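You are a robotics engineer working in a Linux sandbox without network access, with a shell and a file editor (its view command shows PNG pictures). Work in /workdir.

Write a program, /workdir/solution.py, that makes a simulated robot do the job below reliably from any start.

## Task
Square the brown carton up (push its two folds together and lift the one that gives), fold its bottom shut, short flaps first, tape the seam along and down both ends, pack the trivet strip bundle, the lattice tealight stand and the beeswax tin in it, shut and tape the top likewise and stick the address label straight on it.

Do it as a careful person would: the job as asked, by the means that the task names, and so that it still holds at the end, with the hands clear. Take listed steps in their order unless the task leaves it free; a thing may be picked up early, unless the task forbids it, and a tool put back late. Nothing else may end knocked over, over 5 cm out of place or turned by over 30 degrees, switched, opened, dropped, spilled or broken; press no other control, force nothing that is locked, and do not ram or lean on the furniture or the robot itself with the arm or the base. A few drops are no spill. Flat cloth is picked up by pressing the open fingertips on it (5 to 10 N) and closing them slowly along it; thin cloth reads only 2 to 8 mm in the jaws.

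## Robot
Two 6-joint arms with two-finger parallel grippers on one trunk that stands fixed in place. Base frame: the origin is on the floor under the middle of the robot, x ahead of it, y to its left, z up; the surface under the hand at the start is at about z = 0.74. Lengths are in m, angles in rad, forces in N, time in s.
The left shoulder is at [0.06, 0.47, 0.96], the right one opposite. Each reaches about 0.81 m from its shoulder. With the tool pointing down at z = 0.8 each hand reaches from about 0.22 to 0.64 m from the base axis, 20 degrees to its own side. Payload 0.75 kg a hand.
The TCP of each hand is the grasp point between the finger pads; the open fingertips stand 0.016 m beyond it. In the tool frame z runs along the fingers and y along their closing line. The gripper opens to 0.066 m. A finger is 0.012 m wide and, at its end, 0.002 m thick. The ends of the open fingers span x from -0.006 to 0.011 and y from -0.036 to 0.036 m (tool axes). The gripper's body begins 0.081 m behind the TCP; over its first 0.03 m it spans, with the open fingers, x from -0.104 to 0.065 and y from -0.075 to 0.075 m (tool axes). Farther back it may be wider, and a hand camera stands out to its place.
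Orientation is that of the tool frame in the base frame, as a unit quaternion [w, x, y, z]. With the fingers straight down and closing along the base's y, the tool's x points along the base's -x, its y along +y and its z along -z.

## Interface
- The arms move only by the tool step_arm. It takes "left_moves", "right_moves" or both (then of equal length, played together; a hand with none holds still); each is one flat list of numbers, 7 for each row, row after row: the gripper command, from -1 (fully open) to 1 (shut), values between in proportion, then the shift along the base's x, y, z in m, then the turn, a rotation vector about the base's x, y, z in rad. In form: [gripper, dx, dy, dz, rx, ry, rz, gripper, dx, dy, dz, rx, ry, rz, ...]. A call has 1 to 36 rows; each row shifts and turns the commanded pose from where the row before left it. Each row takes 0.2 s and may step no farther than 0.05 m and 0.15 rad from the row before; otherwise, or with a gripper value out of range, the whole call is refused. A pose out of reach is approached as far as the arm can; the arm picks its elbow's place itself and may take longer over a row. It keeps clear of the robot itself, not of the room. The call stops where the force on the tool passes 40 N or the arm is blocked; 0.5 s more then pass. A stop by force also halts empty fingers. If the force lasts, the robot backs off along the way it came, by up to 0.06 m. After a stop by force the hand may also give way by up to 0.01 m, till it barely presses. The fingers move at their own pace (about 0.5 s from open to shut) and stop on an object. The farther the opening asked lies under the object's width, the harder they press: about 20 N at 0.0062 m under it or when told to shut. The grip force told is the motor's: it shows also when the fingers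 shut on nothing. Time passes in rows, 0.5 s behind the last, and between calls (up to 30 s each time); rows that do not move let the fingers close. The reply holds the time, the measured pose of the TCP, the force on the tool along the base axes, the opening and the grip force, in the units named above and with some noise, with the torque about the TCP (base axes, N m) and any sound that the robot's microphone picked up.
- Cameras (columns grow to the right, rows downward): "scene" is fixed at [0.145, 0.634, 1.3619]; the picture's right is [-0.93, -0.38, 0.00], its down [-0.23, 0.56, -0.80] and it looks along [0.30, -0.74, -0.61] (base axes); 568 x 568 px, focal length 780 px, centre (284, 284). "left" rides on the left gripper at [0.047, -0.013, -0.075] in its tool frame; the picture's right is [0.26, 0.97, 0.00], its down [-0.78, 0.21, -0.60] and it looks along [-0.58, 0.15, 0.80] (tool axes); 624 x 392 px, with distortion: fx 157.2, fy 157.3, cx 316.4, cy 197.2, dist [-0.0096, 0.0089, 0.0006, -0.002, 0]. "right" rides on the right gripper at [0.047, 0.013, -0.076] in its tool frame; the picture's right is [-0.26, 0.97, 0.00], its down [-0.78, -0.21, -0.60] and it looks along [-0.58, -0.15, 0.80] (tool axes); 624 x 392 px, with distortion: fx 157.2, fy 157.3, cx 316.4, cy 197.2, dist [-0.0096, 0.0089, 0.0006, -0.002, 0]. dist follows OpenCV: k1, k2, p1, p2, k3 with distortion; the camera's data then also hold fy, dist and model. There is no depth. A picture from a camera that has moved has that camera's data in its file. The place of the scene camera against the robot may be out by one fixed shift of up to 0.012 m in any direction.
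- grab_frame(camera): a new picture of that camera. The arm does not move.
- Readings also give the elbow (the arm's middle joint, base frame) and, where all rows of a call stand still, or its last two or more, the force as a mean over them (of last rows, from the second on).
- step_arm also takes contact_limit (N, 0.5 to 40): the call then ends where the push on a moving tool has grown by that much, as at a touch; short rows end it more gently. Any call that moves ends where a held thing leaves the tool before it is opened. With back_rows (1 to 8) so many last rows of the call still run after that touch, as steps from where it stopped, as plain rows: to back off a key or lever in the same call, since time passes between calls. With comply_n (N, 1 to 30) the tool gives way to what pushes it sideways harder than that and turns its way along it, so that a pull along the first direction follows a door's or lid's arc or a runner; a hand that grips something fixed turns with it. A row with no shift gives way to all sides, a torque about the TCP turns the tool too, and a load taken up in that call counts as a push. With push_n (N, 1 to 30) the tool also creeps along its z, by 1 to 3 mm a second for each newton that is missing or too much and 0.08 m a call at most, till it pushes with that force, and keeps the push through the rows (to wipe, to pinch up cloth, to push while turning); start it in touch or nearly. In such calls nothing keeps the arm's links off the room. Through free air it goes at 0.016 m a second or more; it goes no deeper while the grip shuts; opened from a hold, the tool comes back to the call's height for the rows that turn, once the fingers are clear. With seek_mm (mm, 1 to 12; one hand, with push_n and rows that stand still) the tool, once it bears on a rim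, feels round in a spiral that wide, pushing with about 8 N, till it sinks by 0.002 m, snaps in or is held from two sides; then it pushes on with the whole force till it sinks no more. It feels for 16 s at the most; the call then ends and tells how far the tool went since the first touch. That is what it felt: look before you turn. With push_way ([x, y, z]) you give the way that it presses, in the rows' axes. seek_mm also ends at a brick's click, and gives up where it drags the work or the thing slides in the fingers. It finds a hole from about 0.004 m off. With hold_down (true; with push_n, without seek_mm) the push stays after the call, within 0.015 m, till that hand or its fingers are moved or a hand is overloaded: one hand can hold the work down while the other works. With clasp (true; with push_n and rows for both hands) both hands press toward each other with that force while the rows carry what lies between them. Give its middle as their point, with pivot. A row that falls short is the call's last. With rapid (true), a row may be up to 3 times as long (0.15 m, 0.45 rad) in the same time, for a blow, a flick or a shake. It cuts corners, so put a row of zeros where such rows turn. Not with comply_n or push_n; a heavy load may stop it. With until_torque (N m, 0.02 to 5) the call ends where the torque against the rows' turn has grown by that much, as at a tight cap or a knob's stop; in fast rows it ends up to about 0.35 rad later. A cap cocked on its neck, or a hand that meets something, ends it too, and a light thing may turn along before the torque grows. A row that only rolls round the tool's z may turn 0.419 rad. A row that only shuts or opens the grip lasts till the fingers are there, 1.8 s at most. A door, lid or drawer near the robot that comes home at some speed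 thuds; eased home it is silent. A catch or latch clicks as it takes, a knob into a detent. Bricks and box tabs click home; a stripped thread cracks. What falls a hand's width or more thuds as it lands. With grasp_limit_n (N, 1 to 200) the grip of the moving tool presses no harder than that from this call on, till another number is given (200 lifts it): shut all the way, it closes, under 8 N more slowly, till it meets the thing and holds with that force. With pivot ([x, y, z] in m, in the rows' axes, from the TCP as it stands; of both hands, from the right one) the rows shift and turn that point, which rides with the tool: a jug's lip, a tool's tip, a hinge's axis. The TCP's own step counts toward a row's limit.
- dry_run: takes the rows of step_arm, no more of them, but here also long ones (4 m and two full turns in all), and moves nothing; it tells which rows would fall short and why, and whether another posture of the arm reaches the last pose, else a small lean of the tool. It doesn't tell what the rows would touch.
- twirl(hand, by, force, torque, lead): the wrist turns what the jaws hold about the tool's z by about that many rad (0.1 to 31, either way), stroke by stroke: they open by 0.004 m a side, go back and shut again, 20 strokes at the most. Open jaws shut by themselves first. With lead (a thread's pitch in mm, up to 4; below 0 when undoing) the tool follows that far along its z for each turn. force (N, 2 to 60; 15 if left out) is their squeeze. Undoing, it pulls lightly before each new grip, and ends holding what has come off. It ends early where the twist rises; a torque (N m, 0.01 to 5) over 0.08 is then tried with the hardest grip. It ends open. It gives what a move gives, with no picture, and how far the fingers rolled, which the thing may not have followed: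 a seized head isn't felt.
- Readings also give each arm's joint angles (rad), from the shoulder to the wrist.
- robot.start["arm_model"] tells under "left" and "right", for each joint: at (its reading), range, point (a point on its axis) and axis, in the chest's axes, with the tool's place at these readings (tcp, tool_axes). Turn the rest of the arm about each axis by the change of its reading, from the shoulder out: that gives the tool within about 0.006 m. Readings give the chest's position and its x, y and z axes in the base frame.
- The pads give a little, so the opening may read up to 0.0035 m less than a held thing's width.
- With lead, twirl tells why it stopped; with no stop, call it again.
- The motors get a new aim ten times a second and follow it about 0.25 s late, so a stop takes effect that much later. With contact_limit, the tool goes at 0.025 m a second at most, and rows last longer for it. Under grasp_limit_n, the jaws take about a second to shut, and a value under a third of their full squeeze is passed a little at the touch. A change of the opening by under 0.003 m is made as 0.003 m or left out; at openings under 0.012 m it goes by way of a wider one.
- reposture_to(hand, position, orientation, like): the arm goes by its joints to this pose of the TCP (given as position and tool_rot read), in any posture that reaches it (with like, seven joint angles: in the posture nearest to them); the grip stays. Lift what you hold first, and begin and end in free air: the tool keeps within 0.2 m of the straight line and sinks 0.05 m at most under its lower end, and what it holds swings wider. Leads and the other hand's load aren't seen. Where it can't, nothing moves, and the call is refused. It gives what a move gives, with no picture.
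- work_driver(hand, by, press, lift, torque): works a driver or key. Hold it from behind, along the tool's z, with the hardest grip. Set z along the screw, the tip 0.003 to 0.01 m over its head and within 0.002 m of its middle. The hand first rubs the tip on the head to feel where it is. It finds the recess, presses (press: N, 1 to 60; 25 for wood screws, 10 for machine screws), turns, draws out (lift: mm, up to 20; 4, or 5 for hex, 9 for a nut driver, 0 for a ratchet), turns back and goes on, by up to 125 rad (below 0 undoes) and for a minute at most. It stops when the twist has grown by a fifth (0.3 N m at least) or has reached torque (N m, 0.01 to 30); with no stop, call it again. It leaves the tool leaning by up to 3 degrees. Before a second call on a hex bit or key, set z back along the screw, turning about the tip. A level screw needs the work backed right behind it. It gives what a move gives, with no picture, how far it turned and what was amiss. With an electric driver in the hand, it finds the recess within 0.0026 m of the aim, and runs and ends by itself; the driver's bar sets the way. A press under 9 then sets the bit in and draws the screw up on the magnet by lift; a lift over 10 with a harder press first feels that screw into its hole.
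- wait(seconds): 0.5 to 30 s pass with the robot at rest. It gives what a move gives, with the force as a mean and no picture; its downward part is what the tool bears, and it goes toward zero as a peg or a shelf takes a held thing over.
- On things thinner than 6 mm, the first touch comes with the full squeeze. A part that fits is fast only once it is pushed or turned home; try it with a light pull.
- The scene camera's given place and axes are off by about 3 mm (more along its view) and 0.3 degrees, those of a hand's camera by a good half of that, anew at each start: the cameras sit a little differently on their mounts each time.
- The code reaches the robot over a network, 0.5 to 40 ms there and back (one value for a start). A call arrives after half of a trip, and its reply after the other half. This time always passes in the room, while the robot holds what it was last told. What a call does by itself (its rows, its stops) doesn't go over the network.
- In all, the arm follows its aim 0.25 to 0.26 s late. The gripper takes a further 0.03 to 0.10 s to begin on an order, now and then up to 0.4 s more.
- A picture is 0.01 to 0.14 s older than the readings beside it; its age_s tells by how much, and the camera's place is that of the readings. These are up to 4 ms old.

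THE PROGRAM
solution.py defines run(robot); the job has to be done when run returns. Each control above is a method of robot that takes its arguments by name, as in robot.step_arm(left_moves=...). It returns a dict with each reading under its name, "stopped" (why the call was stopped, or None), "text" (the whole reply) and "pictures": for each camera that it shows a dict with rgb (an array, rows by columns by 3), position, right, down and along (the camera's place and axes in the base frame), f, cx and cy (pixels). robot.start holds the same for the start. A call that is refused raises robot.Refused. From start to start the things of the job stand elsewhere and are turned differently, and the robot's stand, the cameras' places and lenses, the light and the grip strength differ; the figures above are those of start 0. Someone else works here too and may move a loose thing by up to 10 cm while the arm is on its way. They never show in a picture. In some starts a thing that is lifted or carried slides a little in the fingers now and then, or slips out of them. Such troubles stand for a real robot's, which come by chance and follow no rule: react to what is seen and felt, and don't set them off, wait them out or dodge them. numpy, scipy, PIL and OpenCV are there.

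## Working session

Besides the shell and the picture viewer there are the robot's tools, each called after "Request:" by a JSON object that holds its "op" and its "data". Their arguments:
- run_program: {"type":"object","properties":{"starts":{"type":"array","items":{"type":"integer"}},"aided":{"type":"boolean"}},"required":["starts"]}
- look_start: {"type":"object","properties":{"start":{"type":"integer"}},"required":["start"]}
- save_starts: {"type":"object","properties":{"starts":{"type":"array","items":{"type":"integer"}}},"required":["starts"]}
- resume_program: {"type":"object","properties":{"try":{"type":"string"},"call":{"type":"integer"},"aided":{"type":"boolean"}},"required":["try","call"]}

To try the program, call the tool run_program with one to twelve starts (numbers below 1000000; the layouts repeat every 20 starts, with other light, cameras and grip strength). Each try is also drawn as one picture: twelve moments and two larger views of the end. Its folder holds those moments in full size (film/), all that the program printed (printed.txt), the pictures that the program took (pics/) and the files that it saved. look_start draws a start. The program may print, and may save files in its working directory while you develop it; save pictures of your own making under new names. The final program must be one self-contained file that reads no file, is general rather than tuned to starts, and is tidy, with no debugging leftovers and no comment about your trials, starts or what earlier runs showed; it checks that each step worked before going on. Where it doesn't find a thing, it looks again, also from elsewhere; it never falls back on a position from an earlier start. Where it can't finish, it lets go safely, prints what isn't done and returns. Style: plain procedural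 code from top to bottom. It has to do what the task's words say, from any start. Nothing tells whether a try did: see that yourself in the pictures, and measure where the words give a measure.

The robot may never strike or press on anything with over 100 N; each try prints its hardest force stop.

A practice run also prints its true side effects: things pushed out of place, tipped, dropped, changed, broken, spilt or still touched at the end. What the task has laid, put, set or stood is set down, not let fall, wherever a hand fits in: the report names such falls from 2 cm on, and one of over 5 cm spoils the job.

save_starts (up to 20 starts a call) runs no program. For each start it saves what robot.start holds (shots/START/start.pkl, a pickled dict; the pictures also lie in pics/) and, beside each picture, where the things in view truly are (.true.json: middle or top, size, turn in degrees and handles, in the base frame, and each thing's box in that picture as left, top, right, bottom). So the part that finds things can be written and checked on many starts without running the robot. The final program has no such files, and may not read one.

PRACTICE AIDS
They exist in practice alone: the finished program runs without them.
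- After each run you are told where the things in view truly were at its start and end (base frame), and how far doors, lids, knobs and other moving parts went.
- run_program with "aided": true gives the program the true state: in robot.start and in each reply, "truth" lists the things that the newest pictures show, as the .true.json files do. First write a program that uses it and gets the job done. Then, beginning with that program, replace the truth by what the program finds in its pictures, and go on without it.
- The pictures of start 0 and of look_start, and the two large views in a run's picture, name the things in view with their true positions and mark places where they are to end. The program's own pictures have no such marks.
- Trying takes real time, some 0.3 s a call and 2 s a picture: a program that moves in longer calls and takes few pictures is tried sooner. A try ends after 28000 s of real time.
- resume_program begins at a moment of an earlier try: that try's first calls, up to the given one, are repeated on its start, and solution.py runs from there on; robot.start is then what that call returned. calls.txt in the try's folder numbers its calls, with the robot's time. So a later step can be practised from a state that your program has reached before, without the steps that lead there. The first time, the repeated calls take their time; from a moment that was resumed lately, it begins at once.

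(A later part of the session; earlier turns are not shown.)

```bash
cd /workdir; cat dev/src/e_carry.py
```

```text
# ---------------------------------------------------------------- carrying the goods

GOODS = {"trivet": vec(0.14, 0.042, 0.019), "stand": vec(0.052, 0.052, 0.04), "tin": vec(0.05, 0.05, 0.02)}
GRIP_HEIGHT = {"trivet": 0.023, "stand": 0.039, "tin": 0.022}
SYMMETRY = {"trivet": 180, "stand": 90, "tin": 30}
FLOOR = 0.012
LEANS = (0, 10, -10, 20, -20, 30, -30, 40, -40, 50, -50)


def block(middle, size):
    """A box that stands on the point middle."""
    return middle + size[2] / 2 * Z, np.eye(3), size / 2


def body(name, place, yaw):
    """The boxes of a thing. Its place is on the floor under it, the table's height being 0."""
    if name == "label":
        yaw = wrap(yaw, 180)
        parts = [block(0.026 * X, vec(0.116, 0.12, 0.076)), block(NIL, vec(0.116, 0.078, 0.076))]
    elif name == "gun":
        left = -Y if LIE.get(name) == "fallen gun" else Y
        parts = [block(NIL, vec(0.13, 0.03, 0.044)), block(0.125 * X + 0.024 * left, vec(0.12, 0.11, 0.058)),
                 block(0.21 * X - 0.02 * left, vec(0.08, 0.055, 0.058))]
    elif name == "leaflet":
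        parts = [(vec(0.097 + s * 0.046, 0, 0.133), about(Y, -20 * s), vec(0.003, 0.21, 0.141)) for s in (1, -1)]
    elif name == "tin":
        parts = [(0.01 * Z, about(Z, a), GOODS[name] * vec(0.49, 0.13, 0.5)) for a in range(0, 180, 30)]
    else:
        parts = [block(NIL, GOODS[name])]
    return moved(parts, place + TABLE * Z, about(Z, yaw))


def obstacles(*but):
    askew = max(0, *(0.55 * SIDE[hand] * BELIEF["x"][ZERO[hand]][0] for hand in HANDS))
    boxes = moved([DECK], askew * X, np.eye(3))
    boxes += [box for name in THING if name not in but for box in body(name, *THING[name])]
    return as_boxes(boxes + ([] if "carton" in but else list(zip(*carton_boxes(*carton())))))


def outline(boxes):
    boxes = as_boxes(boxes)
    return placed(edge_points(np.maximum(boxes[2], 0.005), 0.01), boxes)


def distances(points, boxes):
    """How near each of the points comes to the boxes."""
    beyond = np.abs((points - boxes[0][:, None]) @ boxes[1]) - boxes[2][:, None]
    return (np.linalg.norm(np.maximum(beyond, 0), axis=-1) + np.minimum(beyond.max(-1), 0)).min(0)


def clearance(points, boxes):
    return distances(points, boxes).min()


@functools.lru_cache(None)
def hand_points(gap):
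    return outline(hand_boxes(gap))


def hand_room(p, R, boxes, points=hand_points(OPEN)):
    points = points @ R.T + p
    near = np.linalg.norm(np.maximum(np.abs(((p - boxes[0])[:, None] @ boxes[1])[:, 0]) - boxes[2], 0), axis=1) < 0.2
    return clearance(points, [column[near] for column in boxes]) if near.any() else 0.1


def grasps(hand, name, place, yaw, lean, boxes, offset=0.0):
    """The poses, with their room, in which a hand can hold a good at a place, so far off its middle.

    In the carton the hand may also tilt sideways, so that the good lands on one edge first.
    """
    def room(p, R):
        if tight:
            return hand_room(p, R, boxes, hand_points(width + 0.008))
        return max(hand_room(p, R, boxes), min(hand_room(p, R, boxes, hand_points(width + 0.012)), 0.005))

    found, tight, width = [], place[2] > 0, GOODS[name][1]
    tilts = (0, 8, -8, 14, -14) if tight else (0,)
    for way, tilt in itertools.product(yaw + np.arange(0, 360, SYMMETRY[name]), tilts):
        R = about(compass(way), tilt) @ frame(sin(lean) * compass(way) - cos(lean) * Z, compass(way))
        p = place + (TABLE + GRIP_HEIGHT[name] + width / 2 * abs(sin(tilt))) * Z - 0.0025 * R[:, 0]
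        p += offset * compass(way)
        if postures(hand, p + 0.07 * Z, R) and postures(hand, p, R):
            found.append((room(p, R) - 0.00005 * abs(tilt), p, R))
    return sorted((g for g in found if g[0] > (0.0045 if tight else 0.003)), key=lambda g: -g[0])


def carry_path(start, end, height, turn):
    """Down to one grasp, up to a height, across while turning about the upright, and down to the other."""
    across = [(level(start[0] + t * (end[0] - start[0])) + height * Z, about(Z, t * turn) @ start[1])
              for t in np.r_[0, shares(max(np.linalg.norm(end[0] - start[0]) / 0.025, abs(turn) / 7))]]
    return [(start[0] + 0.07 * Z, start[1]), start, *across, (across[-1][0], end[1]), end]


def route(hand, name, origin, starts, ends, boxes):
    """The room, path and turn of the best way from one of some grasps to one of some others."""
    pairs = sorted(itertools.product(starts[:4], ends[:4]), key=lambda pair: -min(pair[0][0], pair[1][0]))
    for (room, *start), (other, *end) in pairs:
        short = wrap(heading(end[1][:, 1]) - heading(start[1][:, 1]))
        points = np.vstack([hand_points(OPEN), (outline(body(name, *origin)) - start[0]) @ start[1]])
        heights = [(start[0][2] + 0.024, 0.012), (0.87, 0.005), (0.965, 0.005)][int(origin[0][2] > 0):]
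        for turn, (height, margin) in itertools.product((short, short - 360 * np.sign(short)), heights):
            path = carry_path(start, end, height, turn)
            if abs(turn) < 230 and all(hand_room(*aim, boxes, points) > margin for aim in path[-3:1:-1]):
                if best_posture(hand, path)[0] > 0.02:
                    return min(room, other, 0.016), path, turn
    return 0, None, 0


def plan_carry(name, targets):
    """The best way found of taking a good to one of the targets, which come in order of merit."""
    boxes = obstacles(name)
    grips = itertools.product((0, 0.024, -0.024) if name == "trivet" else (0,), HANDS, LEANS)
    picks = {(hand, lean, off): grasps(hand, name, *THING[name], lean, boxes, off) for off, hand, lean in grips}
    best = (0, None)
    for rank, target in enumerate(itertools.islice(targets, 60) if any(picks.values()) else []):
        for (hand, lean, offset), starts in picks.items():
            worth = (1 - abs(lean) / 160 - rank / 80) * (0.15 if offset else 1)
            if starts and worth * min(starts[0][0], 0.016) > best[0]:
                ends = grasps(hand, name, *target, lean, boxes, offset)
                room, path, turn = route(hand, name, THING[name], starts, ends, boxes)
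                if worth * room > best[0]:
                    best = worth * room, (hand, path, (target[0], THING[name][1] + turn))
    return best[1]


def overhead(hand, p, R):
    """The highest pose over a given one that is worth going to and within reach."""
    usable = [q for q in postures(hand, p, R) if leeway(hand, [(p, R)], q) > -0.06]
    for up in np.arange(0.98 - p[2], 0, -0.02):
        if usable and all(leeway(hand, [(p + (up + 0.02) * Z, R)], q) > -0.1 for q in usable):
            return p + up * Z, R
    return p, R


def refind(name, pictures, kind=None, within=0.018):
    """Tells whether the pictures show a thing in its place, and notes that place more exactly."""
    place, yaw = THING[name]
    sure, *seen = locate(kind or LIE.get(name, name), pictures, (place, within + 0.002, within + 0.002))
    if sure > 1 and np.linalg.norm(seen[0] - place) < within:
        THING[name] = seen[0], yaw + wrap(seen[1] - yaw, SYMMETRY.get(name, 180)) * (name != "tin")
        return True
    return False


def in_carton(place):
    p, R, _, _ = carton()
    return R[2, 2] > 0.8 and (np.abs(level(place - p) @ R)[:2] < (END, FLANK)).all()


def search_views(near):
    """Postures from which to look for a thing, those nearest to a place first."""
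    views = [(hand, q) for hand in HANDS for q in SURVEY[hand]]
    for hand, side in itertools.product(HANDS, (X, -X)):
        merit, q = best_posture(hand, [((level(carton()[0]) if in_carton(near) else near) + Z, frame(-Z, side))])
        if merit > 0.05:
            views.append((hand, tuple(q)))
    views = [view for view in views if hand_room(*forward(*view), obstacles()) > 0.025]
    return sorted(views, key=lambda view: np.linalg.norm(level(forward(*view)[0]) - near))


def locate_good(name, pictures, area):
    """How sure the best match of a displaced good is, its place and heading, and the way it lies."""
    def best(*where):
        return max(((*locate(lie, pictures, *where), lie) for lie in LOOKS if name in lie.split()),
                   key=lambda seen: seen[0])

    seen = best(area, obstacles(name, "carton"))
    return best((seen[1] + FLOOR * Z, 0.03, 0.03)) if in_carton(seen[1]) else seen


def search_for(name):
    """Looks from ever more sides for a thing that has been moved or has fallen, the last time from close by."""
    pictures, near, enough = {}, level(THING[name][0]), 1
    areas = [(near, 0.16, 0.16)] * 2 + [TABLE_TOP] * 3
    if name == "gun":
        areas, enough = [(vec(0.42, SITE["gun"][0][1] + 0.22, 0), 0.32, 0.42)] * 4, 6
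    for area in areas:
        for hand, q in [view for view in search_views(near) if view not in pictures][:3]:
            stand_back(OTHER[hand])
            travel({hand: vec(*q)}, {hand: OPEN})
            pictures[hand, q] = take(hand)
            go_home(hand)
        seen = list(pictures.values())
        sure, place, yaw, lie = locate_gun(seen, area) if name == "gun" else locate_good(name, seen, area)
        if sure > 1 and np.linalg.norm(level(place) - near) < 0.08 and len(seen) >= enough:
            THING[name], LIE[name] = (place, yaw), lie
            for other in GOODS:
                refind(other, seen)
            return
        if sure > 0.7:
            near = level(place)
    raise RuntimeError(f"the {name} is lost")


def jaw_gap(name, grasp):
    """The opening that leaves as much room round a good as beside the fingers, and that room."""
    width, boxes = GOODS[name][1], obstacles(name)
    return max((min((gap - width) / 2, hand_room(*grasp, boxes, hand_points(gap))), gap)
               for gap in np.arange(OPEN, width + 0.007, -0.004))[::-1]


def carry(name, find_targets):
    """Takes a good to one of the targets; tells whether any of them was within reach."""
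    confirmed = False
    for _ in range(6):
        plan = plan_carry(name, find_targets())
        if not plan:
            return False
        hand, path, target = plan
        place, yaw = THING[name]
        stand_back(OTHER[hand])
        reach({hand: [(*overhead(hand, *path[0]), OPEN)] + path})
        tight = place[2] or hand_room(*path[1], obstacles(name)) < 0.003
        go({hand: (*path[0], jaw_gap(name, path[1])[0] if tight else OPEN)})
        seen = refind(name, [take(hand)]) or confirmed
        turn = about(Z, THING[name][1] - yaw)
        start = THING[name][0] + turn @ (path[1][0] - place), turn @ path[1][1]
        path = carry_path(start, path[-1], path[2][0][2], target[1] - THING[name][1])
        fits = leeway(hand, path, ARM[hand]["q"]) > 0 and jaw_gap(name, start)[1] > 0.002
        arrived = seen and fits and pick_and_put(hand, name, path, target)
        go({hand: overhead(hand, ARM[hand]["p"], ARM[hand]["R"])}, step=0.02)
        go_home(hand)
        if arrived:
            return True
        if fits or not seen:
            search_for(name)
            confirmed = not seen and np.linalg.norm(THING[name][0] - place) < 0.008
    raise RuntimeError(f"the {name} could not be carried")


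def follow_carton(hand, end):
    """Looks at the carton past the load; gives the pose that lies in it as end did."""
    p, R, _, _ = carton()
    doubt(0.002, 1)
    fit_carton([take(hand)])
    turn = about(Z, heading(carton()[1][:, 0]) - heading(R[:, 0]))
    return level(carton()[0]) + turn @ (end[0] - level(p)), turn @ end[1]


def pick_and_put(hand, name, path, target):
    """Grips gently, carries, sets down and lets go; tells whether the good came all the way."""
    def holding():
        return np.abs(opening(hand) - GOODS[name]).min() < 0.006

    height, (end, R), arrived = path[2][0][2], path[-1], False
    go({hand: (*path[0], jaw_gap(name, path[1])[0])})
    settle(hand, within=0.002)
    back = inverse(hand, *path[2], ARM[hand]["q"])
    try:
        go({hand: path[1]}, step=0.015, free=False)
        go({hand: (None, None, 0)}, still=3, grasp_limit_n=12)
        if holding():
            ARM[hand]["load"] = moved(moved(body(name, *THING[name]), -path[1][0], np.eye(3)), NIL, path[1][1].T)
            go({hand: path[2]}, step=0.02)
            play({hand: path[3:-1]})
            if target[0][2]:
                end, R = follow_carton(hand, path[-1])
                go({hand: (level(end) + height * Z, R)})
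                go({hand: (end + 0.07 * Z,)}, step=0.02)
            settle(hand, within=0.002)
            go({hand: (end + 0.008 * Z,)}, step=0.015, free=False)
            if lag(hand)[2] < 0.006:
                settle(hand, within=0.002)
            arrived = holding()
            go({hand: (end - 0.002 * Z,)}, step=0.004, free=False)
    except RuntimeError:
        arrived = False
        if holding():
            go({hand: (level(ARM[hand]["p"]) + height * Z,)})
            swing({hand: [back]})
            go({hand: path[1]}, step=0.015, free=False)
    if ARM[hand]["load"]:
        THING[name] = (target[0] + level(end - path[-1][0]), target[1]) if arrived else (level(pose(hand)[0]), 0)
    ARM[hand]["load"] = []
    go({hand: (None, None, min(opening(hand) + 0.011, OPEN) if arrived else OPEN)}, still=1, grasp_limit_n=200)
    return arrived


def table_places(name, wish, busy=None):
    """Free places for a good among the other things, the nearest to the wished one first."""
    others = obstacles(name)
    leftmost = THING["label"][0][1] + 0.1
    shape = outline(body(name, NIL, 0))
    places = [vec(x, y, 0) for x in np.arange(0.26, 0.61, 0.02) for y in np.arange(leftmost - 0.03, -0.3, -0.02)]
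    for place in sorted(places, key=lambda place: np.linalg.norm(place - wish)):
        for yaw in {"trivet": (0, 45, 90, 135), "stand": (0, 45), "tin": (0,)}[name]:
            points = shape @ about(Z, yaw).T + place
            on_table = points[:, 0].min() > 0.225 and points[:, 1].max() < leftmost
            if on_table and clearance(points, others) > 0.012 and (busy is None or clearance(points, busy) > 0.007):
                yield place, yaw


def bring(name, find_targets):
    """Takes a good to one of the targets, if need be by way of places nearer to both arms."""
    def nearer():
        now = np.linalg.norm(THING[name][0] - middle)
        return itertools.takewhile(lambda place: np.linalg.norm(place[0] - middle) < now - 0.04,
                                   table_places(name, middle))

    middle = SITE["spot"] + vec(-0.04, 0.19, 0)
    while not carry(name, find_targets):
        if not carry(name, nearer):
            return False
    return True


def sliding_ways(name, lengths):
    """The shifts over the table by which a thing meets nothing else."""
    shape, boxes = outline(body(name, *THING[name])), obstacles(name)
    least = min(clearance(shape, boxes), 0.007) - 0.002
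    ways = [far * compass(angle) for far in lengths for angle in range(-90, 270, 20)]
    return [way for way in ways if all(clearance(shape + t * way, boxes) > least for t in shares(6))]


def slide(name, spot, ways, gap, force):
    """Slides a thing, under fingertips that press on a spot of it, by the first way that a hand can go."""
    def plan(way, hand, lean, side):
        aims = [(*touching(spot + t * way, -Z, compass(side), lean), gap) for t in np.linspace(0, 1, 16)]
        room = min(hand_room(*aim[:2], boxes, hand_points(gap)) for aim in aims[::5])
        return min(room, 0.01, 0.1 * best_posture(hand, aims)[0]), hand, aims, way

    boxes, (place, yaw) = obstacles(name), THING[name]
    choices = list(itertools.product(HANDS[::-1], (0, 20, -20), range(0, 360, 30)))
    plans = (max((plan(way, *choice) for choice in choices), key=lambda p: p[0]) for way in ways[:8])
    _, hand, aims, way = next((p for p in plans if p[0] > 0.002), [None] * 4)
    if not hand:
        return False
    stand_back(OTHER[hand])
    reach({hand: [(*overhead(hand, *aims[0][:2]), OPEN)] + aims})
    if name in GOODS and not refind(name, [take(hand)]):
        go_home(hand)
        search_for(name)
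        return True
    aims = [(point + THING[name][0] - place, *rest) for point, *rest in aims]
    go({hand: (aims[0][0] + 0.03 * Z, *aims[0][1:])})
    settle(hand, within=0.002)
    go({hand: (*aims[0], -4 * Z)}, step=0.006, free=False)
    play({hand: [(point + lag(hand) * Z, *rest, -force * Z) for point, *rest in aims[:1] + aims]}, free=False)
    shift({hand: 0.025 * Z}, step=0.008, free=False)
    go({hand: overhead(hand, *aims[-1][:2])})
    go_home(hand)
    THING[name] = THING[name][0] + way, yaw
    return True


def slide_clear(name):
    """Slides a good that cannot be gripped where it lies to where it can be."""
    def merit(way):
        rooms = [room for hand in HANDS for lean in LEANS[:5]
                 for room, *_ in grasps(hand, name, place + way, yaw, lean, obstacles(name))[:1]]
        return np.minimum(rooms, 0.012).sum() - 0.1 * np.linalg.norm(way)

    (place, yaw), shape = THING[name], outline(body(name, *THING[name]))
    ways = [way for way in sliding_ways(name, (0.04, 0.08)) if (shape + way)[:, 0].min() > 0.225
            and (place + way)[1] < max(place[1], THING["label"][0][1] + 0.06)]
    top = {"fallen trivet": 0.038, "fallen stand": 0.05}.get(LIE.get(name), 0.021)
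    if not in_carton(place) and slide(name, place + (TABLE + top) * Z, sorted(ways, key=merit)[::-1], 0, 7):
        search_for(name)


def make_room(busy):
    """Moves aside those goods that are in the way, or that the standing carton would hem in."""
    def in_reach(name, place):
        shell = block(SITE["spot"] + TABLE * Z, vec(0.27, 2 * END, 0.17))
        boxes = as_boxes([*zip(*obstacles("carton", *GOODS)), shell])
        return any(room > 0.008 and best_posture("left", [(p, R), (p + 0.11 * Z, R)])[0] > 0.1
                   for lean in LEANS[:7] for room, p, R in grasps("left", name, *place, lean, boxes))

    def better_places(name):
        return lambda: (place for place in table_places(name, THING[name][0], busy) if in_reach(name, place))

    def in_the_way():
        return [name for name in GOODS if clearance(outline(body(name, *THING[name])), busy) < 0.005]

    tried = []
    for _ in range(4 * len(GOODS)):
        if any(bring(name, better_places(name)) for name in in_the_way()):
            continue
        hemmed_in = [name for name in GOODS if name not in tried + in_the_way() and not in_reach(name, THING[name])]
        if hemmed_in:
            tried.append(hemmed_in[-1])
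            bring(tried[-1], better_places(tried[-1]))
        elif not any(bring(name, lambda: table_places(name, THING[name][0], busy)) for name in in_the_way()):
            break
    for name in in_the_way():
        slide_clear(name)
    if in_the_way():
        raise RuntimeError(f"there is no room to put the {in_the_way()[0]} aside")
```

```bash
cd /workdir; cat dev/src/i_pack.py dev/src/z_run.py; cat dev/w.py; cat /tmp/main_solution.py
```

```text
# ---------------------------------------------------------------- packing

SLOTS = {"trivet": ((0.02, 0.023), (-0.02, 0.023), (-0.026, 0.023), (0.02, 0.02), (-0.02, 0.02)),
         "tin": ((-0.04, -0.036), (-0.036, -0.036)), "stand": ((0.028, -0.035), (0.033, -0.035))}


def finger_at(hand, point):
    """Shut fingertips by a long flap, a little to the left of the given point, where both arms reach."""
    slant = 0.15 * hinge(long_flaps()[hand])[1] - (0.7 if hand == "left" else -0.4) * seamwise()
    return *tip_at(point - 0.04 * seamwise(), frame(-Z - slant, Z + 0.5 * SIDE[hand] * X)), 0


def lever(aim, angles, force):
    """Leads the long flaps through the angles, each hand pushing as hard as its flap turns out to need."""
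    forces = dict.fromkeys(HANDS, force)
    for angle in angles:
        ways = {hand: np.sign(angles[0] - angles[-1]) * on_flap(long_flaps()[hand], angle, 0)[1] for hand in HANDS}
        go({hand: (*aim(hand, angle), forces[hand] * ways[hand]) for hand in HANDS}, step=0.004, free=False)
        for hand in HANDS:
            forces[hand] = np.clip(forces[hand] - ways[hand] @ lag(hand) / softness(hand, ways[hand]), 0, 10)
        print('   lever',round(angle),[(round(forces[h],1),(lag(h)*1000).round(0)) for h in HANDS])


def splay():
    """Bends the long flaps outward and holds them there, so that a hand fits in between."""
    def aim(hand, angle, back=0.0, up=0.0):
        point, normal = on_flap(long_flaps()[hand], max(angle, -88) if hand == "left" else angle, 0.054)
        return finger_at(hand, point - (0.004 + back) * normal + up * Z)

    approach(lambda hand: [aim(hand, 0, 0.015, 0.04), aim(hand, -100)], 0.05, slide=0.001)
    first = max(carton()[3][upper_flaps()[:2]])
    go(both(aim, first, 0.018, 0.04))
    go(both(aim, first, 0.018), step=0.015)
    settle(*HANDS, within=0.002)
    go(both(aim, first), step=0.006, free=False)
    lever(aim, np.linspace(first, -100, 16)[1:], 1.5)
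    call("wait", seconds=30)
    play({hand: [(*aim(hand, a, 0.002), (a + 55) / 15 * Z) for a in range(-95, -54, 8)]
          + [aim(hand, -40, 0.015, up) for up in (0.01, 0.04)] for hand in HANDS}, free=False)
    go({hand: (*aim(hand, -40, 0.015, 0.07)[:2], OPEN) for hand in HANDS})
    expect(flaps=dict(zip(long_flaps().values(), (-54, -62))))
    look(slide=0.006, yaw=3, flaps=dict.fromkeys(long_flaps().values(), 6))
    check_flaps(long_flaps().values(), -90, -38)


def unsplay():
    """Lifts the long flaps by their free edges and bends them back until they lean out only a little."""
    def aim(hand, angle, back=0.0, up=0.0):
        flap = long_flaps()[hand]
        angle = max(angle, carton()[3][flap])
        out = 0.006 + back + 0.018 * sin(max(angle, 0))
        return finger_at(hand, on_flap(flap, angle, FLAP)[0] + out * hinge(flap)[1] + (up - 0.016) * Z)

    if carton()[3][upper_flaps()[:2]].max() > -1:
        splay()
    first = min(carton()[3][upper_flaps()[:2]])
    approach(lambda hand: [aim(hand, first, 0.012, 0.04), aim(hand, 30)], 0.05, slide=0.001)
    go(both(aim, first, 0.012, 0.04))
    go(both(aim, first, 0.012), step=0.015)
    settle(*HANDS, within=0.002)
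    go(both(aim, first), step=0.006, free=False)
    lever(aim, np.linspace(first, 9, 12)[1:], 0)
    go(both(aim, -10, 0.01), step=0.006, free=False)
    go({hand: (*aim(hand, -10, 0.012, 0.06)[:2], OPEN) for hand in HANDS})
    expect(flaps=dict.fromkeys(long_flaps().values(), -10))
    look(slide=0.004, yaw=3, flaps=dict.fromkeys(long_flaps().values(), 6))
    check_flaps(long_flaps().values(), -25, -1)


def slots(name):
    """The free ones of a good's usual places in the carton, or else any that are free."""
    def free(offsets):
        places = [(level(p) + along * seamwise() + across * away(R) + FLOOR * Z, heading(seamwise()))
                  for along, across in offsets]
        return [(place, yaw) for place, yaw in places
                if clearance(outline(body(name, place + 0.008 * Z, yaw)), boxes) > 0.003]

    (p, R, _, _), boxes = carton(), obstacles(name)
    anywhere = itertools.product(np.linspace(-0.06, 0.06, 7), (-0.036, -0.018, 0, 0.018, 0.036))
    return free(SLOTS[name]) or free(sorted(anywhere, key=lambda offset: np.hypot(*vec(*offset) - SLOTS[name][0])))


def stepping_stones(name):
    """Places on the table from where the right hand can carry a good into the carton."""
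    boxes = obstacles(name)
    landings = {lean: sorted((g for slot in slots(name) for g in grasps("right", name, *slot, lean, boxes)),
                             key=lambda g: -g[0]) for lean in LEANS}
    near = itertools.islice(table_places(name, level(carton()[0]) + vec(-0.05, 0.2, 0)), 80)
    usable = (place for place in near if any(
        route("right", name, place, grasps("right", name, *place, lean, boxes), ends, boxes)[0] > 0.0045
        for lean, ends in landings.items() if ends))
    return itertools.islice(usable, 12)


def pack():
    """Sets the goods down side by side on the carton's floor, the trivet first if it can be."""
    def pack_one(name):
        if not carry(name, lambda: slots(name)) and not in_carton(THING[name][0]):
            if bring(name, lambda: stepping_stones(name)):
                carry(name, lambda: slots(name))
        return in_carton(THING[name][0])

    go_home(*HANDS)
    for _ in SLOTS:
        waiting = [name for name in SLOTS if not in_carton(THING[name][0])]
        if waiting and not any(pack_one(name) for name in waiting):
            slide_clear(waiting[0])
            if not pack_one(waiting[0]):
                raise RuntimeError(f"the {waiting[0]} cannot be brought into the carton")


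# ---------------------------------------------------------------- the job

def begin(robot):
    LINK.update(robot=robot, reading=robot.start)
    BELIEF.update(x=np.zeros(45), P=np.zeros((45, 45)), axes=np.eye(3))
    for hand in HANDS:
        ARM[hand] = {"gap": OPEN, "bias": np.zeros(6), "load": []}
        adopt(hand)


def let_go():
    """Stops pushing, lays the gun down if it is held, and takes the open hands up and away."""
    if GUN and ARM["right"]["gap"] == 0 and opening("right") > 0.015:
        with contextlib.suppress(RuntimeError):
            go({"right": gun_aim(0.28, 0.04, 8)}, step=0.02, free=False)
        put_gun()
    elif GUN:
        THING["gun"] = level(fingertips("right") + 0.1 * pose("right")[1][:, 2]), 0
    for hand in HANDS:
        with contextlib.suppress(RuntimeError):
            p, R = pose(hand)
            go({hand: (p - 0.03 * R[:, 2] + 0.02 * Z, R)}, step=0.01, free=False)
            go({hand: overhead(hand, ARM[hand]["p"], R)}, step=0.02, free=False)
        swing({hand: [at_home(hand, ARM[hand]["q"])]}, {hand: OPEN})
        reposture(hand, ARM[hand]["q"])


def recover():
    """After a mishap: lets go, finds the carton anew and puts the gun and the carton back."""
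    let_go()
    look_from_above()
    if GUN:
        fetch_gun()
    if upper_flaps() and carton()[3].min() > -30:
        strayed = np.linalg.norm(level(carton()[0]) - SITE["spot"]) > 0.025
        if strayed or hinge(upper_flap(Y))[1][1] < cos(12):
            with contextlib.suppress(RuntimeError):
                turn_carton(upper_flap(Y))


def insist(step, *arguments, tries=5):
    for attempt in range(1, tries + 1):
        try:
            if attempt > 1:
                recover()
            return step(*arguments)
        except RuntimeError as trouble:
            if attempt == tries:
                raise
            print(f"Trying again, as {trouble}.")


def turn_by(quarters):
    for _ in range(quarters):
        insist(turn_carton, upper_flap(-X))


def square_up():
    insist(make_room, plan_site(), tries=3)
    insist(open_folds)
    insist(roll_over, onto_flaps, -Z)


def fold_shut():
    insist(crease_short_flaps)
    turn_by(1)
    insist(crease_long_flaps)
    turn_by(1)


def fold_bottom():
    insist(start_short_flaps)
    fold_shut()


def tape_seam():
    insist(tape_half, tries=8)
    turn_by(2)
    insist(tape_half, tries=8)


def turn_over():
    insist(roll_over, onto_side, X)
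    insist(roll_over, onto_bottom, Z)


def fill():
    SITE["spot"] = USUAL_SPOT
    insist(turn_carton, upper_flap(Y))
    insist(splay)
    insist(pack)
    insist(unsplay)


def put_label_on():
    stick_label(*insist(take_label, tries=3))


STEPS = (("find the things", find_everything), ("square the carton up", square_up),
         ("fold the bottom shut", fold_bottom), ("tape the bottom", tape_seam),
         ("turn the carton over", turn_over), ("pack the goods", fill), ("fold the top shut", fold_shut),
         ("tape the top", tape_seam), ("stick the label on", put_label_on))


def run(robot):
    begin(robot)
    for done, (_, step) in enumerate(STEPS):
        try:
            step()
        except Exception as trouble:
            print(f"Stopped, as {trouble}. Not done: {', '.join(name for name, _ in STEPS[done:])}.")
            break
    with contextlib.suppress(RuntimeError):
        let_go()
"""dev wrapper around sol.py: counts calls, keeps truth, saves/restores state"""
import sys, pickle, glob, os, traceback, time
sys.path.insert(0,'/workdir/dev')
import numpy as np
import sol
from sol import *
import box
np.set_printoptions(precision=4,suppress=True,linewidth=170)
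D={'n':0,'T':{},'new':{},'pics':[]}
STATE=[k for k in ('ARM','BELIEF','THING','SITE','GUN','LIE') if hasattr(sol,k)]
_call=sol.call; _take=sol.take
def dcall(name,**kw):
    D['n']+=1; r=_call(name,**kw)
    if name=='grab_frame' and r.get('truth') is not None: D['new']={t['name']:t for t in r['truth']}; D['T'].update(D['new'])
    if r.get('heard') and D.get('loud',1): print('      heard',D['n'],r['heard'])
    if r.get('stopped') or 'out of reach' in r.get('text','') or 'would meet' in r.get('text',''): print('   STOP',D['n'],name,r.get('stopped'),[l[:160] for l in r['text'].split('\n') if 'reach' in l or 'meet' in l])
    snap(); return r
def dtake(name):
    p=_take(name); p['truth']=D['new']; p['n']=D['n']; return p
sol.call=call=dcall; sol.take=take=dtake
def snap():
    if D.get('dry'): return
    with open('states.pkl','ab') as f: pickle.dump(dict(n=D['n'],T=D['T'],reading={k:v for k,v in LINK['reading'].items() if k not in('pictures','truth','arm_model')},**{k:getattr(sol,k) for k in STATE}),f)
def states(run,start='*'):
    o={}
    with open(glob.glob(f'/workdir/runs/{run:03d}_start{start}')[0]+'/states.pkl','rb') as f:
        while True:
            try: s=pickle.load(f)
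            except EOFError: return o
            o[s['n']]=s
def restore(robot,run,n,start='*'):
    s=states(run,start)[n]; D.update(n=n,T=s['T']); LINK.update(robot=robot,reading=s['reading'])
    for k in STATE: getattr(sol,k).clear(); getattr(sol,k).update(s.get(k,{}))
    for h in HANDS:
        ARM[h].setdefault('load',[])
        if run<=88: ARM[h]['bias']=ARM[h]['bias']-vec(0,-0.016,-0.008,0,0,0)
    SITE.setdefault('gun',THING.get('gun'))
def mark(name): snap(); print('MARK',name,'call',D['n'],'t',LINK['reading']['time_s'])
def slim(p): return {k:v for k,v in p.items() if k not in('light','warmth','card','red','yellow','wood','vivid','white','clear')}
def guard(f):
    def run(robot):
        try: f(robot)
        except Exception as e:
            print('ABORT',repr(e)[:200],[(t.name,t.lineno) for t in traceback.extract_tb(e.__traceback__)][1:])
        if not D.get('dry'): snap(); print('.\n'*3+' '*3000)
    return run
NAMES={'trivet':'trivet strip bundle','stand':'lattice tealight stand','tin':'beeswax tin','label':'address label','gun':'red tape gun'}
def true_place(name,T=None):
    t=(T or D['T'])[NAMES[name]]; c=np.array(t['handles'][0] if name=='gun' else t['centre']); return c+D.get('off',NIL),t['yaw']+(90 if name=='label' else 0)
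PERIOD={'trivet':180,'stand':90,'tin':1,'label':180,'gun':360}
def to_robot(p,R=None):
    Q,t=D['T'].get('frame',(np.eye(3),NIL)); return Q@p+t if R is None else (Q@p+t,Q@R)
def true_place(name,T=None):
    t=(T or D['T'])[NAMES[name]]; c=np.array(t['handles'][0] if name=='gun' else t['centre']); return to_robot(c),t['yaw']+(90 if name=='label' else 0)+heading(D['T'].get('frame',(np.eye(3),))[0][:,0])
def align():
    D['T'].pop('frame',None); N=[n for n in NAMES if NAMES[n] in D['T']]
    a=level(np.array([true_place(n)[0] for n in N]+[box.state(D['T'])[0]]*3)); b=level(np.array([THING[n][0] for n in N]+[carton()[0]]*3)); A,B=a-a.mean(0),b-b.mean(0)
    Q=about(Z,np.degrees(np.arctan2(np.cross(A,B)[:,2].sum(),(A*B).sum()))); D['T']['frame']=Q,b.mean(0)-Q@a.mean(0)
    print('align',(D['T']['frame'][1]*1000).round(),round(heading(Q[:,0]),1),'worst',np.abs(A@Q.T-B).max().round(4))
FL=[f'{n} {e} flap' for e in('top','bottom') for n in box.WALLS]
def truth(T=None):
    p,R,th,ang=box.state(T or D['T']); return (*to_robot(p,R),th,np.array([ang.get(k,np.nan) for k in FL]))
def compare(tag,T):
    p,R,c,f=carton(); s='%s n=%d (%.3f %.3f %.3f) yaw %.0f c %.0f f %s'%(tag,D['n'],*p,heading(R[:,0]),c,' '.join('%.0f'%a for a in f))
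    try:
        q,Q,th,g=truth(T); e=(p-q)*1000; a=np.degrees(np.linalg.norm(turn_between(R,Q))); s+=' | err %.0f %.0f %.0f a %.1f c %.0f'%(*e,a,c-th)+''.join(' f%d=%.0f'%(i,g[i]) for i in range(8) if abs(f[i]-g[i])>5)
    except Exception as e: s+=' | no truth'
    print(s)
_look=sol.look
def dlook(*cams,**kw):
    if D.get('dry'): return [0,0]
    B={k:v.copy() for k,v in BELIEF.items()}; got=[]; tk=sol.take; sol.take=lambda c:(got.append(tk(c)),got[-1])[1]
    try: return _look(*cams,**kw)
    finally:
        sol.take=tk; T={}
        for p in got: T.update(p['truth'])
        tag=sys._getframe(1).f_code.co_name
        with open('looks.pkl','ab') as f: pickle.dump(dict(tag=tag,n=D['n'],B=B,kw=kw,pics=[slim(p) for p in got],T=T,frame=D['T'].get('frame')),f)
        if D.get('loud',1): compare(tag,T)
        snap()
sol.look=look=dlook
def true_gun(T):
    g=T['red tape gun']; p,R=pose('right'); h,c=[R.T@(to_robot(np.array(v))-p) for v in (g['handles'][0],g['centre'])]
    ax=unit((c-h)*[1,0,1]); tw=np.arctan2((c-h)[1],np.hypot((c-h)[0],(c-h)[2]))-np.arctan2(.018,.093); G=rotation(tw*np.cross(ax,Y))@np.column_stack([ax,Y,np.cross(ax,Y)])
    return h,G,np.degrees(np.arctan2(ax[0],ax[2])),np.degrees(tw)
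def tell_gun(tag,cams=('right',)):
    if D.get('dry'): return
    pics=[take(c) for c in cams]; T={}
    for q in pics: T.update(q['truth'])
    with open('guns.pkl','ab') as f: pickle.dump(dict(tag=tag,n=D['n'],B={k:v.copy() for k,v in BELIEF.items()},pics=[slim(p) for p in pics],T=T,frame=D['T'].get('frame')),f)
    if 'red tape gun' not in T: print(tag,'no gun'); return
    h,G,a,tw=true_gun(T); p,R=pose('right'); r=p+R@(h+G@ROLLER); s='%s n=%d h %s swing %.1f twist %.1f'%(tag,D['n'],(h*1000).round(),a,tw)
    try:
        q,Q,th,g=truth(T); u=outward(Q,'right'); d=r-q-LID*Z; s+=' roller %.0f %.0f %.0f'%(1000*(d@u),1000*(d@np.cross(Z,u)),1000*d[2])+' carton %s tilt %.1f'%(((q-carton()[0])*1000).round(),np.degrees(np.arccos(abs(Q[2,2]))))
    except Exception: pass
    print(s,'e',[((pose(k)[0]-ARM[k]['p'])*1000).round() for k in HANDS]); return h,G
_measure=sol.measure_gun
def dmeasure(first=False):
    if D.get('dry'): return
    got=[]; tk=sol.take; sol.take=lambda c:(got.append(tk(c)),got[-1])[1]; before=GUN['state']
    try: _measure(first)
    finally:
        sol.take=tk; T=got[0]['truth']; snap()
        with open('guns.pkl','ab') as f: pickle.dump(dict(tag='m',n=D['n'],before=before,first=first,B={k:v.copy() for k,v in BELIEF.items()},pics=[slim(got[0])],T=T,frame=D['T'].get('frame')),f)
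        if 'red tape gun' in T:
            h,G,a,tw=true_gun(T); q,Q=in_hand(GUN['state']); e=(q+Q@ROLLER-h-G@ROLLER)*1000
            if D.get('loud',1) or np.abs(e).max()>7: print('gun n=%d h %s swing %.0f twist %.0f err %s'%(D['n'],(h*1000).round(),a,tw,e.round()))
sol.measure_gun=measure_gun=dmeasure
def marked(name):
    f=getattr(sol,name)
    def g(*a,**k):
        r=f(*a,**k)
        if name=='find_everything' and not D.get('dry'): D['T0']=dict(D['T']); align()
        if not D.get('dry'): mark(name+(':'+a[0] if a and isinstance(a[0],str) else '')+(' -> %s'%r if isinstance(r,bool) else ''))
        return r
    g.__name__=name; setattr(sol,name,g); globals()[name]=g
for _n in 'find_everything make_room drag open_folds roll_over start_short_flaps crease_short_flaps turn_carton crease_long_flaps tape_half splay carry search_for unsplay take_label stick_label fetch_gun recover'.split(): marked(_n)
_pp=sol.pick_and_put
def dpp(hand,name,path,target):
    r=_pp(hand,name,path,target)
    if not D.get('dry'): print('   put',hand,name,'from',path[1][0].round(3),'to',path[-1][0].round(3),'ok' if r else 'LOST')
    return r
sol.pick_and_put=dpp
sol.STEPS=tuple((a,getattr(sol,b.__name__)) for a,b in sol.STEPS)

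def dprint(*a,**k):
    print(*a,**k)
    if a and isinstance(a[0],str) and a[0].startswith(('Trying again','Stopped')):
        print('   RETRY at call',D['n'],[(t.name,t.lineno) for t in traceback.extract_tb(sys.exc_info()[2]) if t.filename.endswith('sol.py')][1:])
sol.print=dprint

def drop_at(fn,k,hand='right',gap=0.034):
    """dev: opens the hand after the k-th move made inside function fn, as a stand-in for a slip"""
    f=sol.follow; st={'k':k}
    def g(paths,**kw):
        r=f(paths,**kw)
        if any(t.name==fn for t in traceback.extract_stack()):
            st['k']-=1
            if st['k']==0:
                sol.follow=f; a=ARM[hand]; p,R=a['sent']; sol.send({hand:[(p,R,gap)]*3+[(p,R,a['gap'])]*3})
                for h in paths: adopt(h)
                print('DROP',fn,k,'call',D['n']); raise RuntimeError('test drop')
        return r
    sol.follow=g
def where_gun():
    g=D['T'].get('red tape gun'); print('   gun truly',g['handles'],g['yaw'],g['tilt'])
_sf=sol.search_for
def dsf(*names):
    _sf(*names); r=names[0]; t=D['T'].get(NAMES[r]); print('   found',r,THING[r][0].round(3),THING[r][1],LIE[r],'truly',t and (true_place(r)[0].round(3),round(true_place(r)[1]),t['tilt']))
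sol.search_for=dsf

def drop_after(rows,hand='right',gap=0.034):
    """dev: opens the hand after so many rows of holding the gun, as a stand-in for a slip"""
    f=sol.send; st={'k':rows}
    def g(commands,**kw):
        if GUN and hand in commands and commands[hand][0][2]==0 and 0.012<opening(hand)<0.024:
            n=len(commands[hand])
            if st['k']<n:
                sol.send=f; k=st['k']; c={h:v[:k+1] for h,v in commands.items()}
                c={h:v+[(*v[-1][:2],gap if h==hand else v[-1][2])]*7+[v[-1]]*3 for h,v in c.items()}
                try: f(c)
                except RuntimeError: pass
                for h in commands: adopt(h)
                print('DROP',rows,[t.name for t in traceback.extract_stack() if t.name in('take_gun','tape_along','tape_down','put_gun','tape_half')][-1],'row',k,'of',n,'call',D['n'],'at',pose(hand)[0].round(2)); raise RuntimeError('test drop')
            st['k']-=n
        return f(commands,**kw)
    sol.send=g
    return lambda:setattr(sol,'send',f)
def gun_truth(tag=''):
    T={}
    for c in ('right','left','scene'): T.update(take(c)['truth'])
    g=T.get('red tape gun'); print('   gun',tag,g and (np.round(g['handles'][0],3),g['yaw'],'tilt',g['tilt'],'mid',g['centre']))
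marked('drag_gun'); marked('lay_gun_flat'); marked('take_gun'); marked('put_gun')
_lg=sol.let_go
def dlg():
    _lg()
    if not D.get('dry') and GUN: gun_truth()
sol.let_go=dlg
def drop_trials(counts):
    for k in counts:
        undo=drop_after(k)
        try: insist(tape_once) 
        except RuntimeError as e: print('FAILED',k,e); return
        finally: undo()
def tape_once():
    if sol.send.__name__=='g': tape_half()
import sys; sys.path.insert(0,'/workdir/dev')
from w import *
run=guard(sol.run)
```

```bash
cd /workdir; ls; ls tries | tail -20; grep -n -B6 -A3 "cannot reach" tries/117_start66/printed.txt | head -60; cat /tmp/t20.py; cat /tmp/t22.py; cat /tmp/t21.py
```

```text
dev
pics
runs
shots
solution.py
start0
import sys; sys.path.insert(0,'/workdir/dev')
from dry import *
pr=__builtins__.print
r=setup(8); pr({k:(v[0].round(3),v[1]) for k,v in THING.items()})
SITE['spot']=USUAL_SPOT
def state(d=NIL,fl=(-58.7,-53.3)):
    THING['trivet']=(vec(0.451,0.049,0)+d,104); THING['tin']=(vec(0.302,0.051,0),0); THING['stand']=(vec(0.49,-0.0,0)+Y*0.3,0)
    expect(vec(0.324,-0.173,TABLE+LID),about(Z,-92),90,{0:fl[0],2:fl[1],1:0,3:0,4:90,5:90,6:90,7:90})
for d in (NIL,0.004*X,0.004*Y,-0.004*Y):
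    state(d); B=obstacles('trivet'); pr(d)
    for h in HANDS:
        pr(' ',h,{lean:[(round(g[0]*1000,1),round(best_posture(h,[g[1:],(g[1]+0.11*Z,g[2])])[0],2)) for g in grasps(h,'trivet',*THING['trivet'],lean,B)] for lean in LEANS[:9]})
state(); t=time.time()
pr('direct',plan_carry('trivet',slots('trivet')) is not None)
st=list(stepping_stones('trivet')); pr([(p.round(2),y) for p,y in st],time.time()-t)
pr('stone',plan_carry('trivet',iter(st)) is not None)
exec(open('/tmp/t20.py').read().split("for d in (NIL")[0])
for d in (NIL,-0.005*X):
  state(d); place,yaw=THING['trivet']
  for off in (0,0.024,0.035):
    for lean in (0,20,-20):
        way=yaw+180; R=frame(sin(lean)*compass(way)-cos(lean)*Z,compass(way)); p=place+(TABLE+0.023)*Z+off*compass(way)
        pr(d[0],off,lean,[round(1000*hand_room(p,R,B,hand_points(0.054))) for B in (as_boxes(body('label',*THING['label'])),carton_boxes(*carton()))],[bool(postures(h,p,R)) for h in HANDS])
  pr('stone',plan_carry('trivet',stepping_stones('trivet')) is not None)
"""goods shifted by up to 10 cm while the carton stands open: can they all be packed?"""
import sys; sys.path.insert(0,'/workdir/dev')
from dry import *
import copy, builtins
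pr=builtins.print
def fake_carry(name,find_targets):
    plan=plan_carry(name,find_targets())
    if not plan: return False
    THING[name]=plan[2]; LOG.append(plan[0][0]+name[:3]); return True
sol.carry=fake_carry; LOG=[]
for n in map(int,sys.argv[2:]):
    rng=np.random.default_rng(n+100*int(sys.argv[1])); r=setup(n); make_room(plan_site()); T=dict(THING); SITE['spot']=USUAL_SPOT
    expect(vec(0.324,-0.173,TABLE+LID),about(Z,-90),90,{0:-59,2:-53,1:0,3:0,4:90,5:90,6:90,7:90}); o='%2d'%n
    for g in GOODS:
        for _ in range(200):
            THING.update(T); place=T[g][0]+rng.uniform(0.03,0.1)*compass(rng.uniform(0,360)); yaw=T[g][1]+rng.uniform(-15,15); pts=outline(body(g,place,yaw))
            if pts[:,0].min()>0.21 and clearance(pts,obstacles(g))>0.015: break
        THING[g]=place,yaw; LOG.clear(); t=time.time()
        try: sol.pack(); o+=' ok%d(%.0fs)'%(len(LOG),time.time()-t)
        except RuntimeError as e: o+=' FAIL[%s %s %.0f: %s (%.0fs)]'%(g,place[:2].round(2),yaw,str(e).split()[1],time.time()-t)
    pr(o,flush=True)ls: cannot access 'tries': No such file or directory
grep: tries/117_start66/printed.txt: No such file or directory
```

```bash
cd /workdir; ls runs | tail -12; cat runs/117_start66/printed.txt | head -40; cat runs/117_start69/printed.txt; head -5 runs/117_start69/calls.txt; ls runs/117_start69; cat dev/sh.py; cat dev/dry.py
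```

```text
112_start55
112_start65
113_start65
114_start65
115_start65
116_start65
117_start66
117_start67
117_start68
117_start69
117_start70
117_start71
Trying again, as a move was cut short (stopped in row 5 (right hand): the held thing left the tool; the commanded pose is now the measured one).
Trying again, as the right hand cannot reach [ 0.34 -0.45  1.21].
Trying again, as the right hand cannot reach [ 0.34 -0.45  1.21].
Trying again, as the right hand cannot reach [ 0.34 -0.45  1.21].
1 3.8 s step_arm
2 6.7 s step_arm
3 6.7 s grab_frame
4 10.7 s step_arm
5 10.7 s grab_frame
calls.txt
film
film.png
pics
printed.txt
solution.py
import sys; sys.path.insert(0,'/workdir/dev')
from w import *
def show(run,start,ns,hands=HANDS):
    S=states(run,start)
    for n in ns:
        if n not in S: continue
        restore(None,run,n,start); r=S[n]['reading']
        print(n,'%.1f'%r['time_s'],*['%s tip %s lag %s push %s F %s bias %s|'%(h[0],(fingertips(h)*1000).round().astype(int),(lag(h)*1000).round().astype(int),ARM[h]['push'].round().astype(int),np.round(r[h+'_force']).astype(int),(ARM[h]['bias'][:3]*1000).round().astype(int)) for h in hands])
if __name__=='__main__':
    show(int(sys.argv[1]),sys.argv[2],range(int(sys.argv[3]),int(sys.argv[4])+1),sys.argv[5:] or HANDS)
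"""kinematic stand-in for the robot"""
from w import *
import w, json
class Fake:
    class Refused(Exception): pass
    def __init__(s,n):
        s.start=pickle.load(open(f'/workdir/shots/{n}/start.pkl','rb')); LINK['reading']=s.start; s.q={h:read_joints(h) for h in HANDS}; s.c={h:forward(h,s.q[h]) for h in HANDS}; s.g={h:OPEN for h in HANDS}; s.t=0; s.lim=200; s.log=[]
    def reply(s):
        r=dict(stopped=None,text='',time_s=s.t)
        for h in HANDS:
            p,R=forward(h,s.q[h]); r.update({h+'_position':p,h+'_tool_rot':np.roll(Rotation.from_matrix(R).as_quat(),1),h+'_joint angles':np.insert(s.q[h]*JOINT_SIGN[h],2,0),h+'_finger_gap':s.g[h],h+'_force':NIL})
        return r
    def step_arm(s,**k):
        wh='/'.join('%s:%d'%(f.name,f.lineno) for f in traceback.extract_stack() if f.filename.endswith('sol.py') and f.name not in ('call','send','follow','play','go','shift','swing','travel'))[-40:]
        s.t+=0.5+0.2*max(len(k.get(h+'_moves',[]))//7 for h in HANDS)
        for rows in zip(*[[(h,r) for r in np.reshape(k[h+'_moves'],(-1,7))] for h in HANDS if h+'_moves' in k]):
            for h,r in rows:
                s.c[h]=s.c[h][0]+r[1:4],rotation(r[4:])@s.c[h][1]; q=inverse(h,*s.c[h],s.q[h]); s.g[h]=0.045 if k.get('grasp_limit_n',s.lim)<100 else (1-r[0])/2*OPEN
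                if q is not None: s.q[h]=q
                if BELIEF.get('x') is not None and THING:
                    a=hand_room(*forward(h,s.q[h]),obstacles('carton',*D.get('ignore',())),HP)
                    if h=='right' and GUN and D.get('gunroom',1): a=min(a,clearance(GP(s),obstacles('carton','gun')))
                    s.log.append((wh,h,a,min(*(s.q[h]-LOWEST),*(HIGHEST-s.q[h])),np.linalg.norm(chain(h,s.q[h])[2][4]-SHOULDER[h]),hpair(s),hand_room(*forward(h,s.q[h]),carton_boxes(*carton()),HB)))
        s.lim=k.get('grasp_limit_n',s.lim); return s.reply()
    def reposture_to(s,hand,position,orientation,like):
        s.q[hand]=np.delete(like,2)*JOINT_SIGN[hand]; s.c[hand]=forward(hand,s.q[hand]); return s.reply()
    def wait(s,seconds): s.t+=seconds; return s.reply()
HP=outline(hand_boxes(0.05)); HB=outline(hand_boxes(0.0)[8:])
def GP(s):
    p,R=forward('right',s.q['right']); q,Q=in_hand(GUN['state']); return (GO@Q.T+q)@R.T+p
GO=outline(GUN_BOXES)[::3]
def hpair(s):
    p,R=forward('left',s.q['left']); return clearance(HP@R.T+p,as_boxes(moved(hand_boxes(s.g['right']),*forward('right',s.q['right']))))
L=pickle.load(open('/workdir/dev/layouts.pkl','rb'))
def setup(n):
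    D['dry']=1; sol.SAG=np.zeros(6); sol.FRICTION=np.zeros(6); sol.STIFFNESS=vec(80,160,160,50,80,20)*1e4; r=Fake(n); THING.clear(); begin(r)
    travel({h:vec(*HOME[h],0,1.5,0) for h in HANDS}); THING.update(L[n][0]); SITE['gun']=THING['gun']; expect(*L[n][1:],2); sol.print=lambda *a,**k:0
    sol.missing_tape=lambda:0; sol.take=lambda c:None; sol.fit_carton=lambda *p:1; sol.fit_label=lambda *a:NIL; GUN.clear(); sol.locate=lambda name,*a,**k:(2,*THING[name])
    return r
def stages(n,steps):
    r=setup(n); o='%2d'%n; t=time.time()
    for name,f in steps:
        r.log=[]
        try: x=f()
        except Exception as e: o+=' %s FAIL %s %s'%(name,e,[(t.name,t.lineno) for t in traceback.extract_tb(e.__traceback__)][2:4]); break
        if r.log: v=np.array([l[2:] for l in r.log]); o+=' |%s room %.0f%s lim %.2f r %.2f hh %.0f body %.0f'%(name,v[:,0].min()*1000,r.log[v[:,0].argmin()][1][0],v[:,1].min(),v[:,2].max(),v[:,3].min()*1000,v[:,4].min()*1000)+(' @'+r.log[v[:,0].argmin()][0] if v[:,0].min()<D.get('warn',0.012) else '')
        if isinstance(x,str): o+=' '+x
    print(o,'(%.0fs)'%(time.time()-t))
```

```bash
cd /workdir; sed -n 1,60p dev/src/c_vision.py | grep -n "LID\|END\|FLANK\|FLAP"; grep -n "^LID\|^END\|^FLANK\|^FLAP\|^USUAL" dev/src/*; grep -n reposture runs/117_start69/calls.txt | head -40; ls runs/117_start69/pics | head -5;  ls runs/117_start69/pics | wc -l; cat dev/dsum
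```

```text
dev/src/c_vision.py:253:END, FLANK, LID = LENGTH / 2 + CARD, WIDTH / 2 + CARD, HINGE[0] + CARD / 2
dev/src/f_carton.py:4:USUAL_SPOT = vec(0.32, -0.17, 0)
100:100 192.1 s reposture_to
102:102 198.2 s reposture_to
122:122 232.2 s reposture_to
124:124 239.9 s reposture_to
290:290 591.9 s reposture_to
294:294 597.2 s reposture_to
351:351 696.3 s reposture_to
353:353 702.2 s reposture_to
391:391 766.6 s reposture_to
393:393 773.9 s reposture_to
709:709 1432.2 s reposture_to
741:741 1498.2 s reposture_to
745:745 1503.4 s reposture_to
000_left.json
000_left.png
000_right.json
000_right.png
000_scene.json
288
#!/bin/bash
export OMP_NUM_THREADS=1 OPENBLAS_NUM_THREADS=1; cd /workdir
A=""; B=""; k=0; for n in ${@:-$(seq 0 19)}; do if [ $((k%2)) = 0 ]; then A="$A $n"; else B="$B $n"; fi; k=$((k+1)); done
(python3 dev/dall.py $A > /tmp/a1.txt &  python3 dev/dall.py $B > /tmp/a2.txt; wait); cat /tmp/a1.txt /tmp/a2.txt | sort -n | python3 -c "
import sys,re
for l in sys.stdin:
    P=l.split('|'); o=P[0].strip()
    for p in P[1:]:
        m=re.match(r'(\w+) room (\S+?)([lr]) lim (\S+) r (\S+) hh (\S+) body (\S+)(.*)',p)
        if m[1] in('room','fill'): o+=' '+m[1]+'['+' '.join(re.findall(r'[lr]:[a-z]{3}',p))+']'
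        if 'FAIL' in p or float(m[2])<(-4 if m[1] in('top','tape2') else -1 if m[1]=='open' else 2) or float(m[4])<-0.01 or float(m[6])<10: o+='\n     '+re.sub(r'[lr]:[a-z]{3}\S+ \S+ lean\d+','',p.strip())[:230]
    print(o)
"
```

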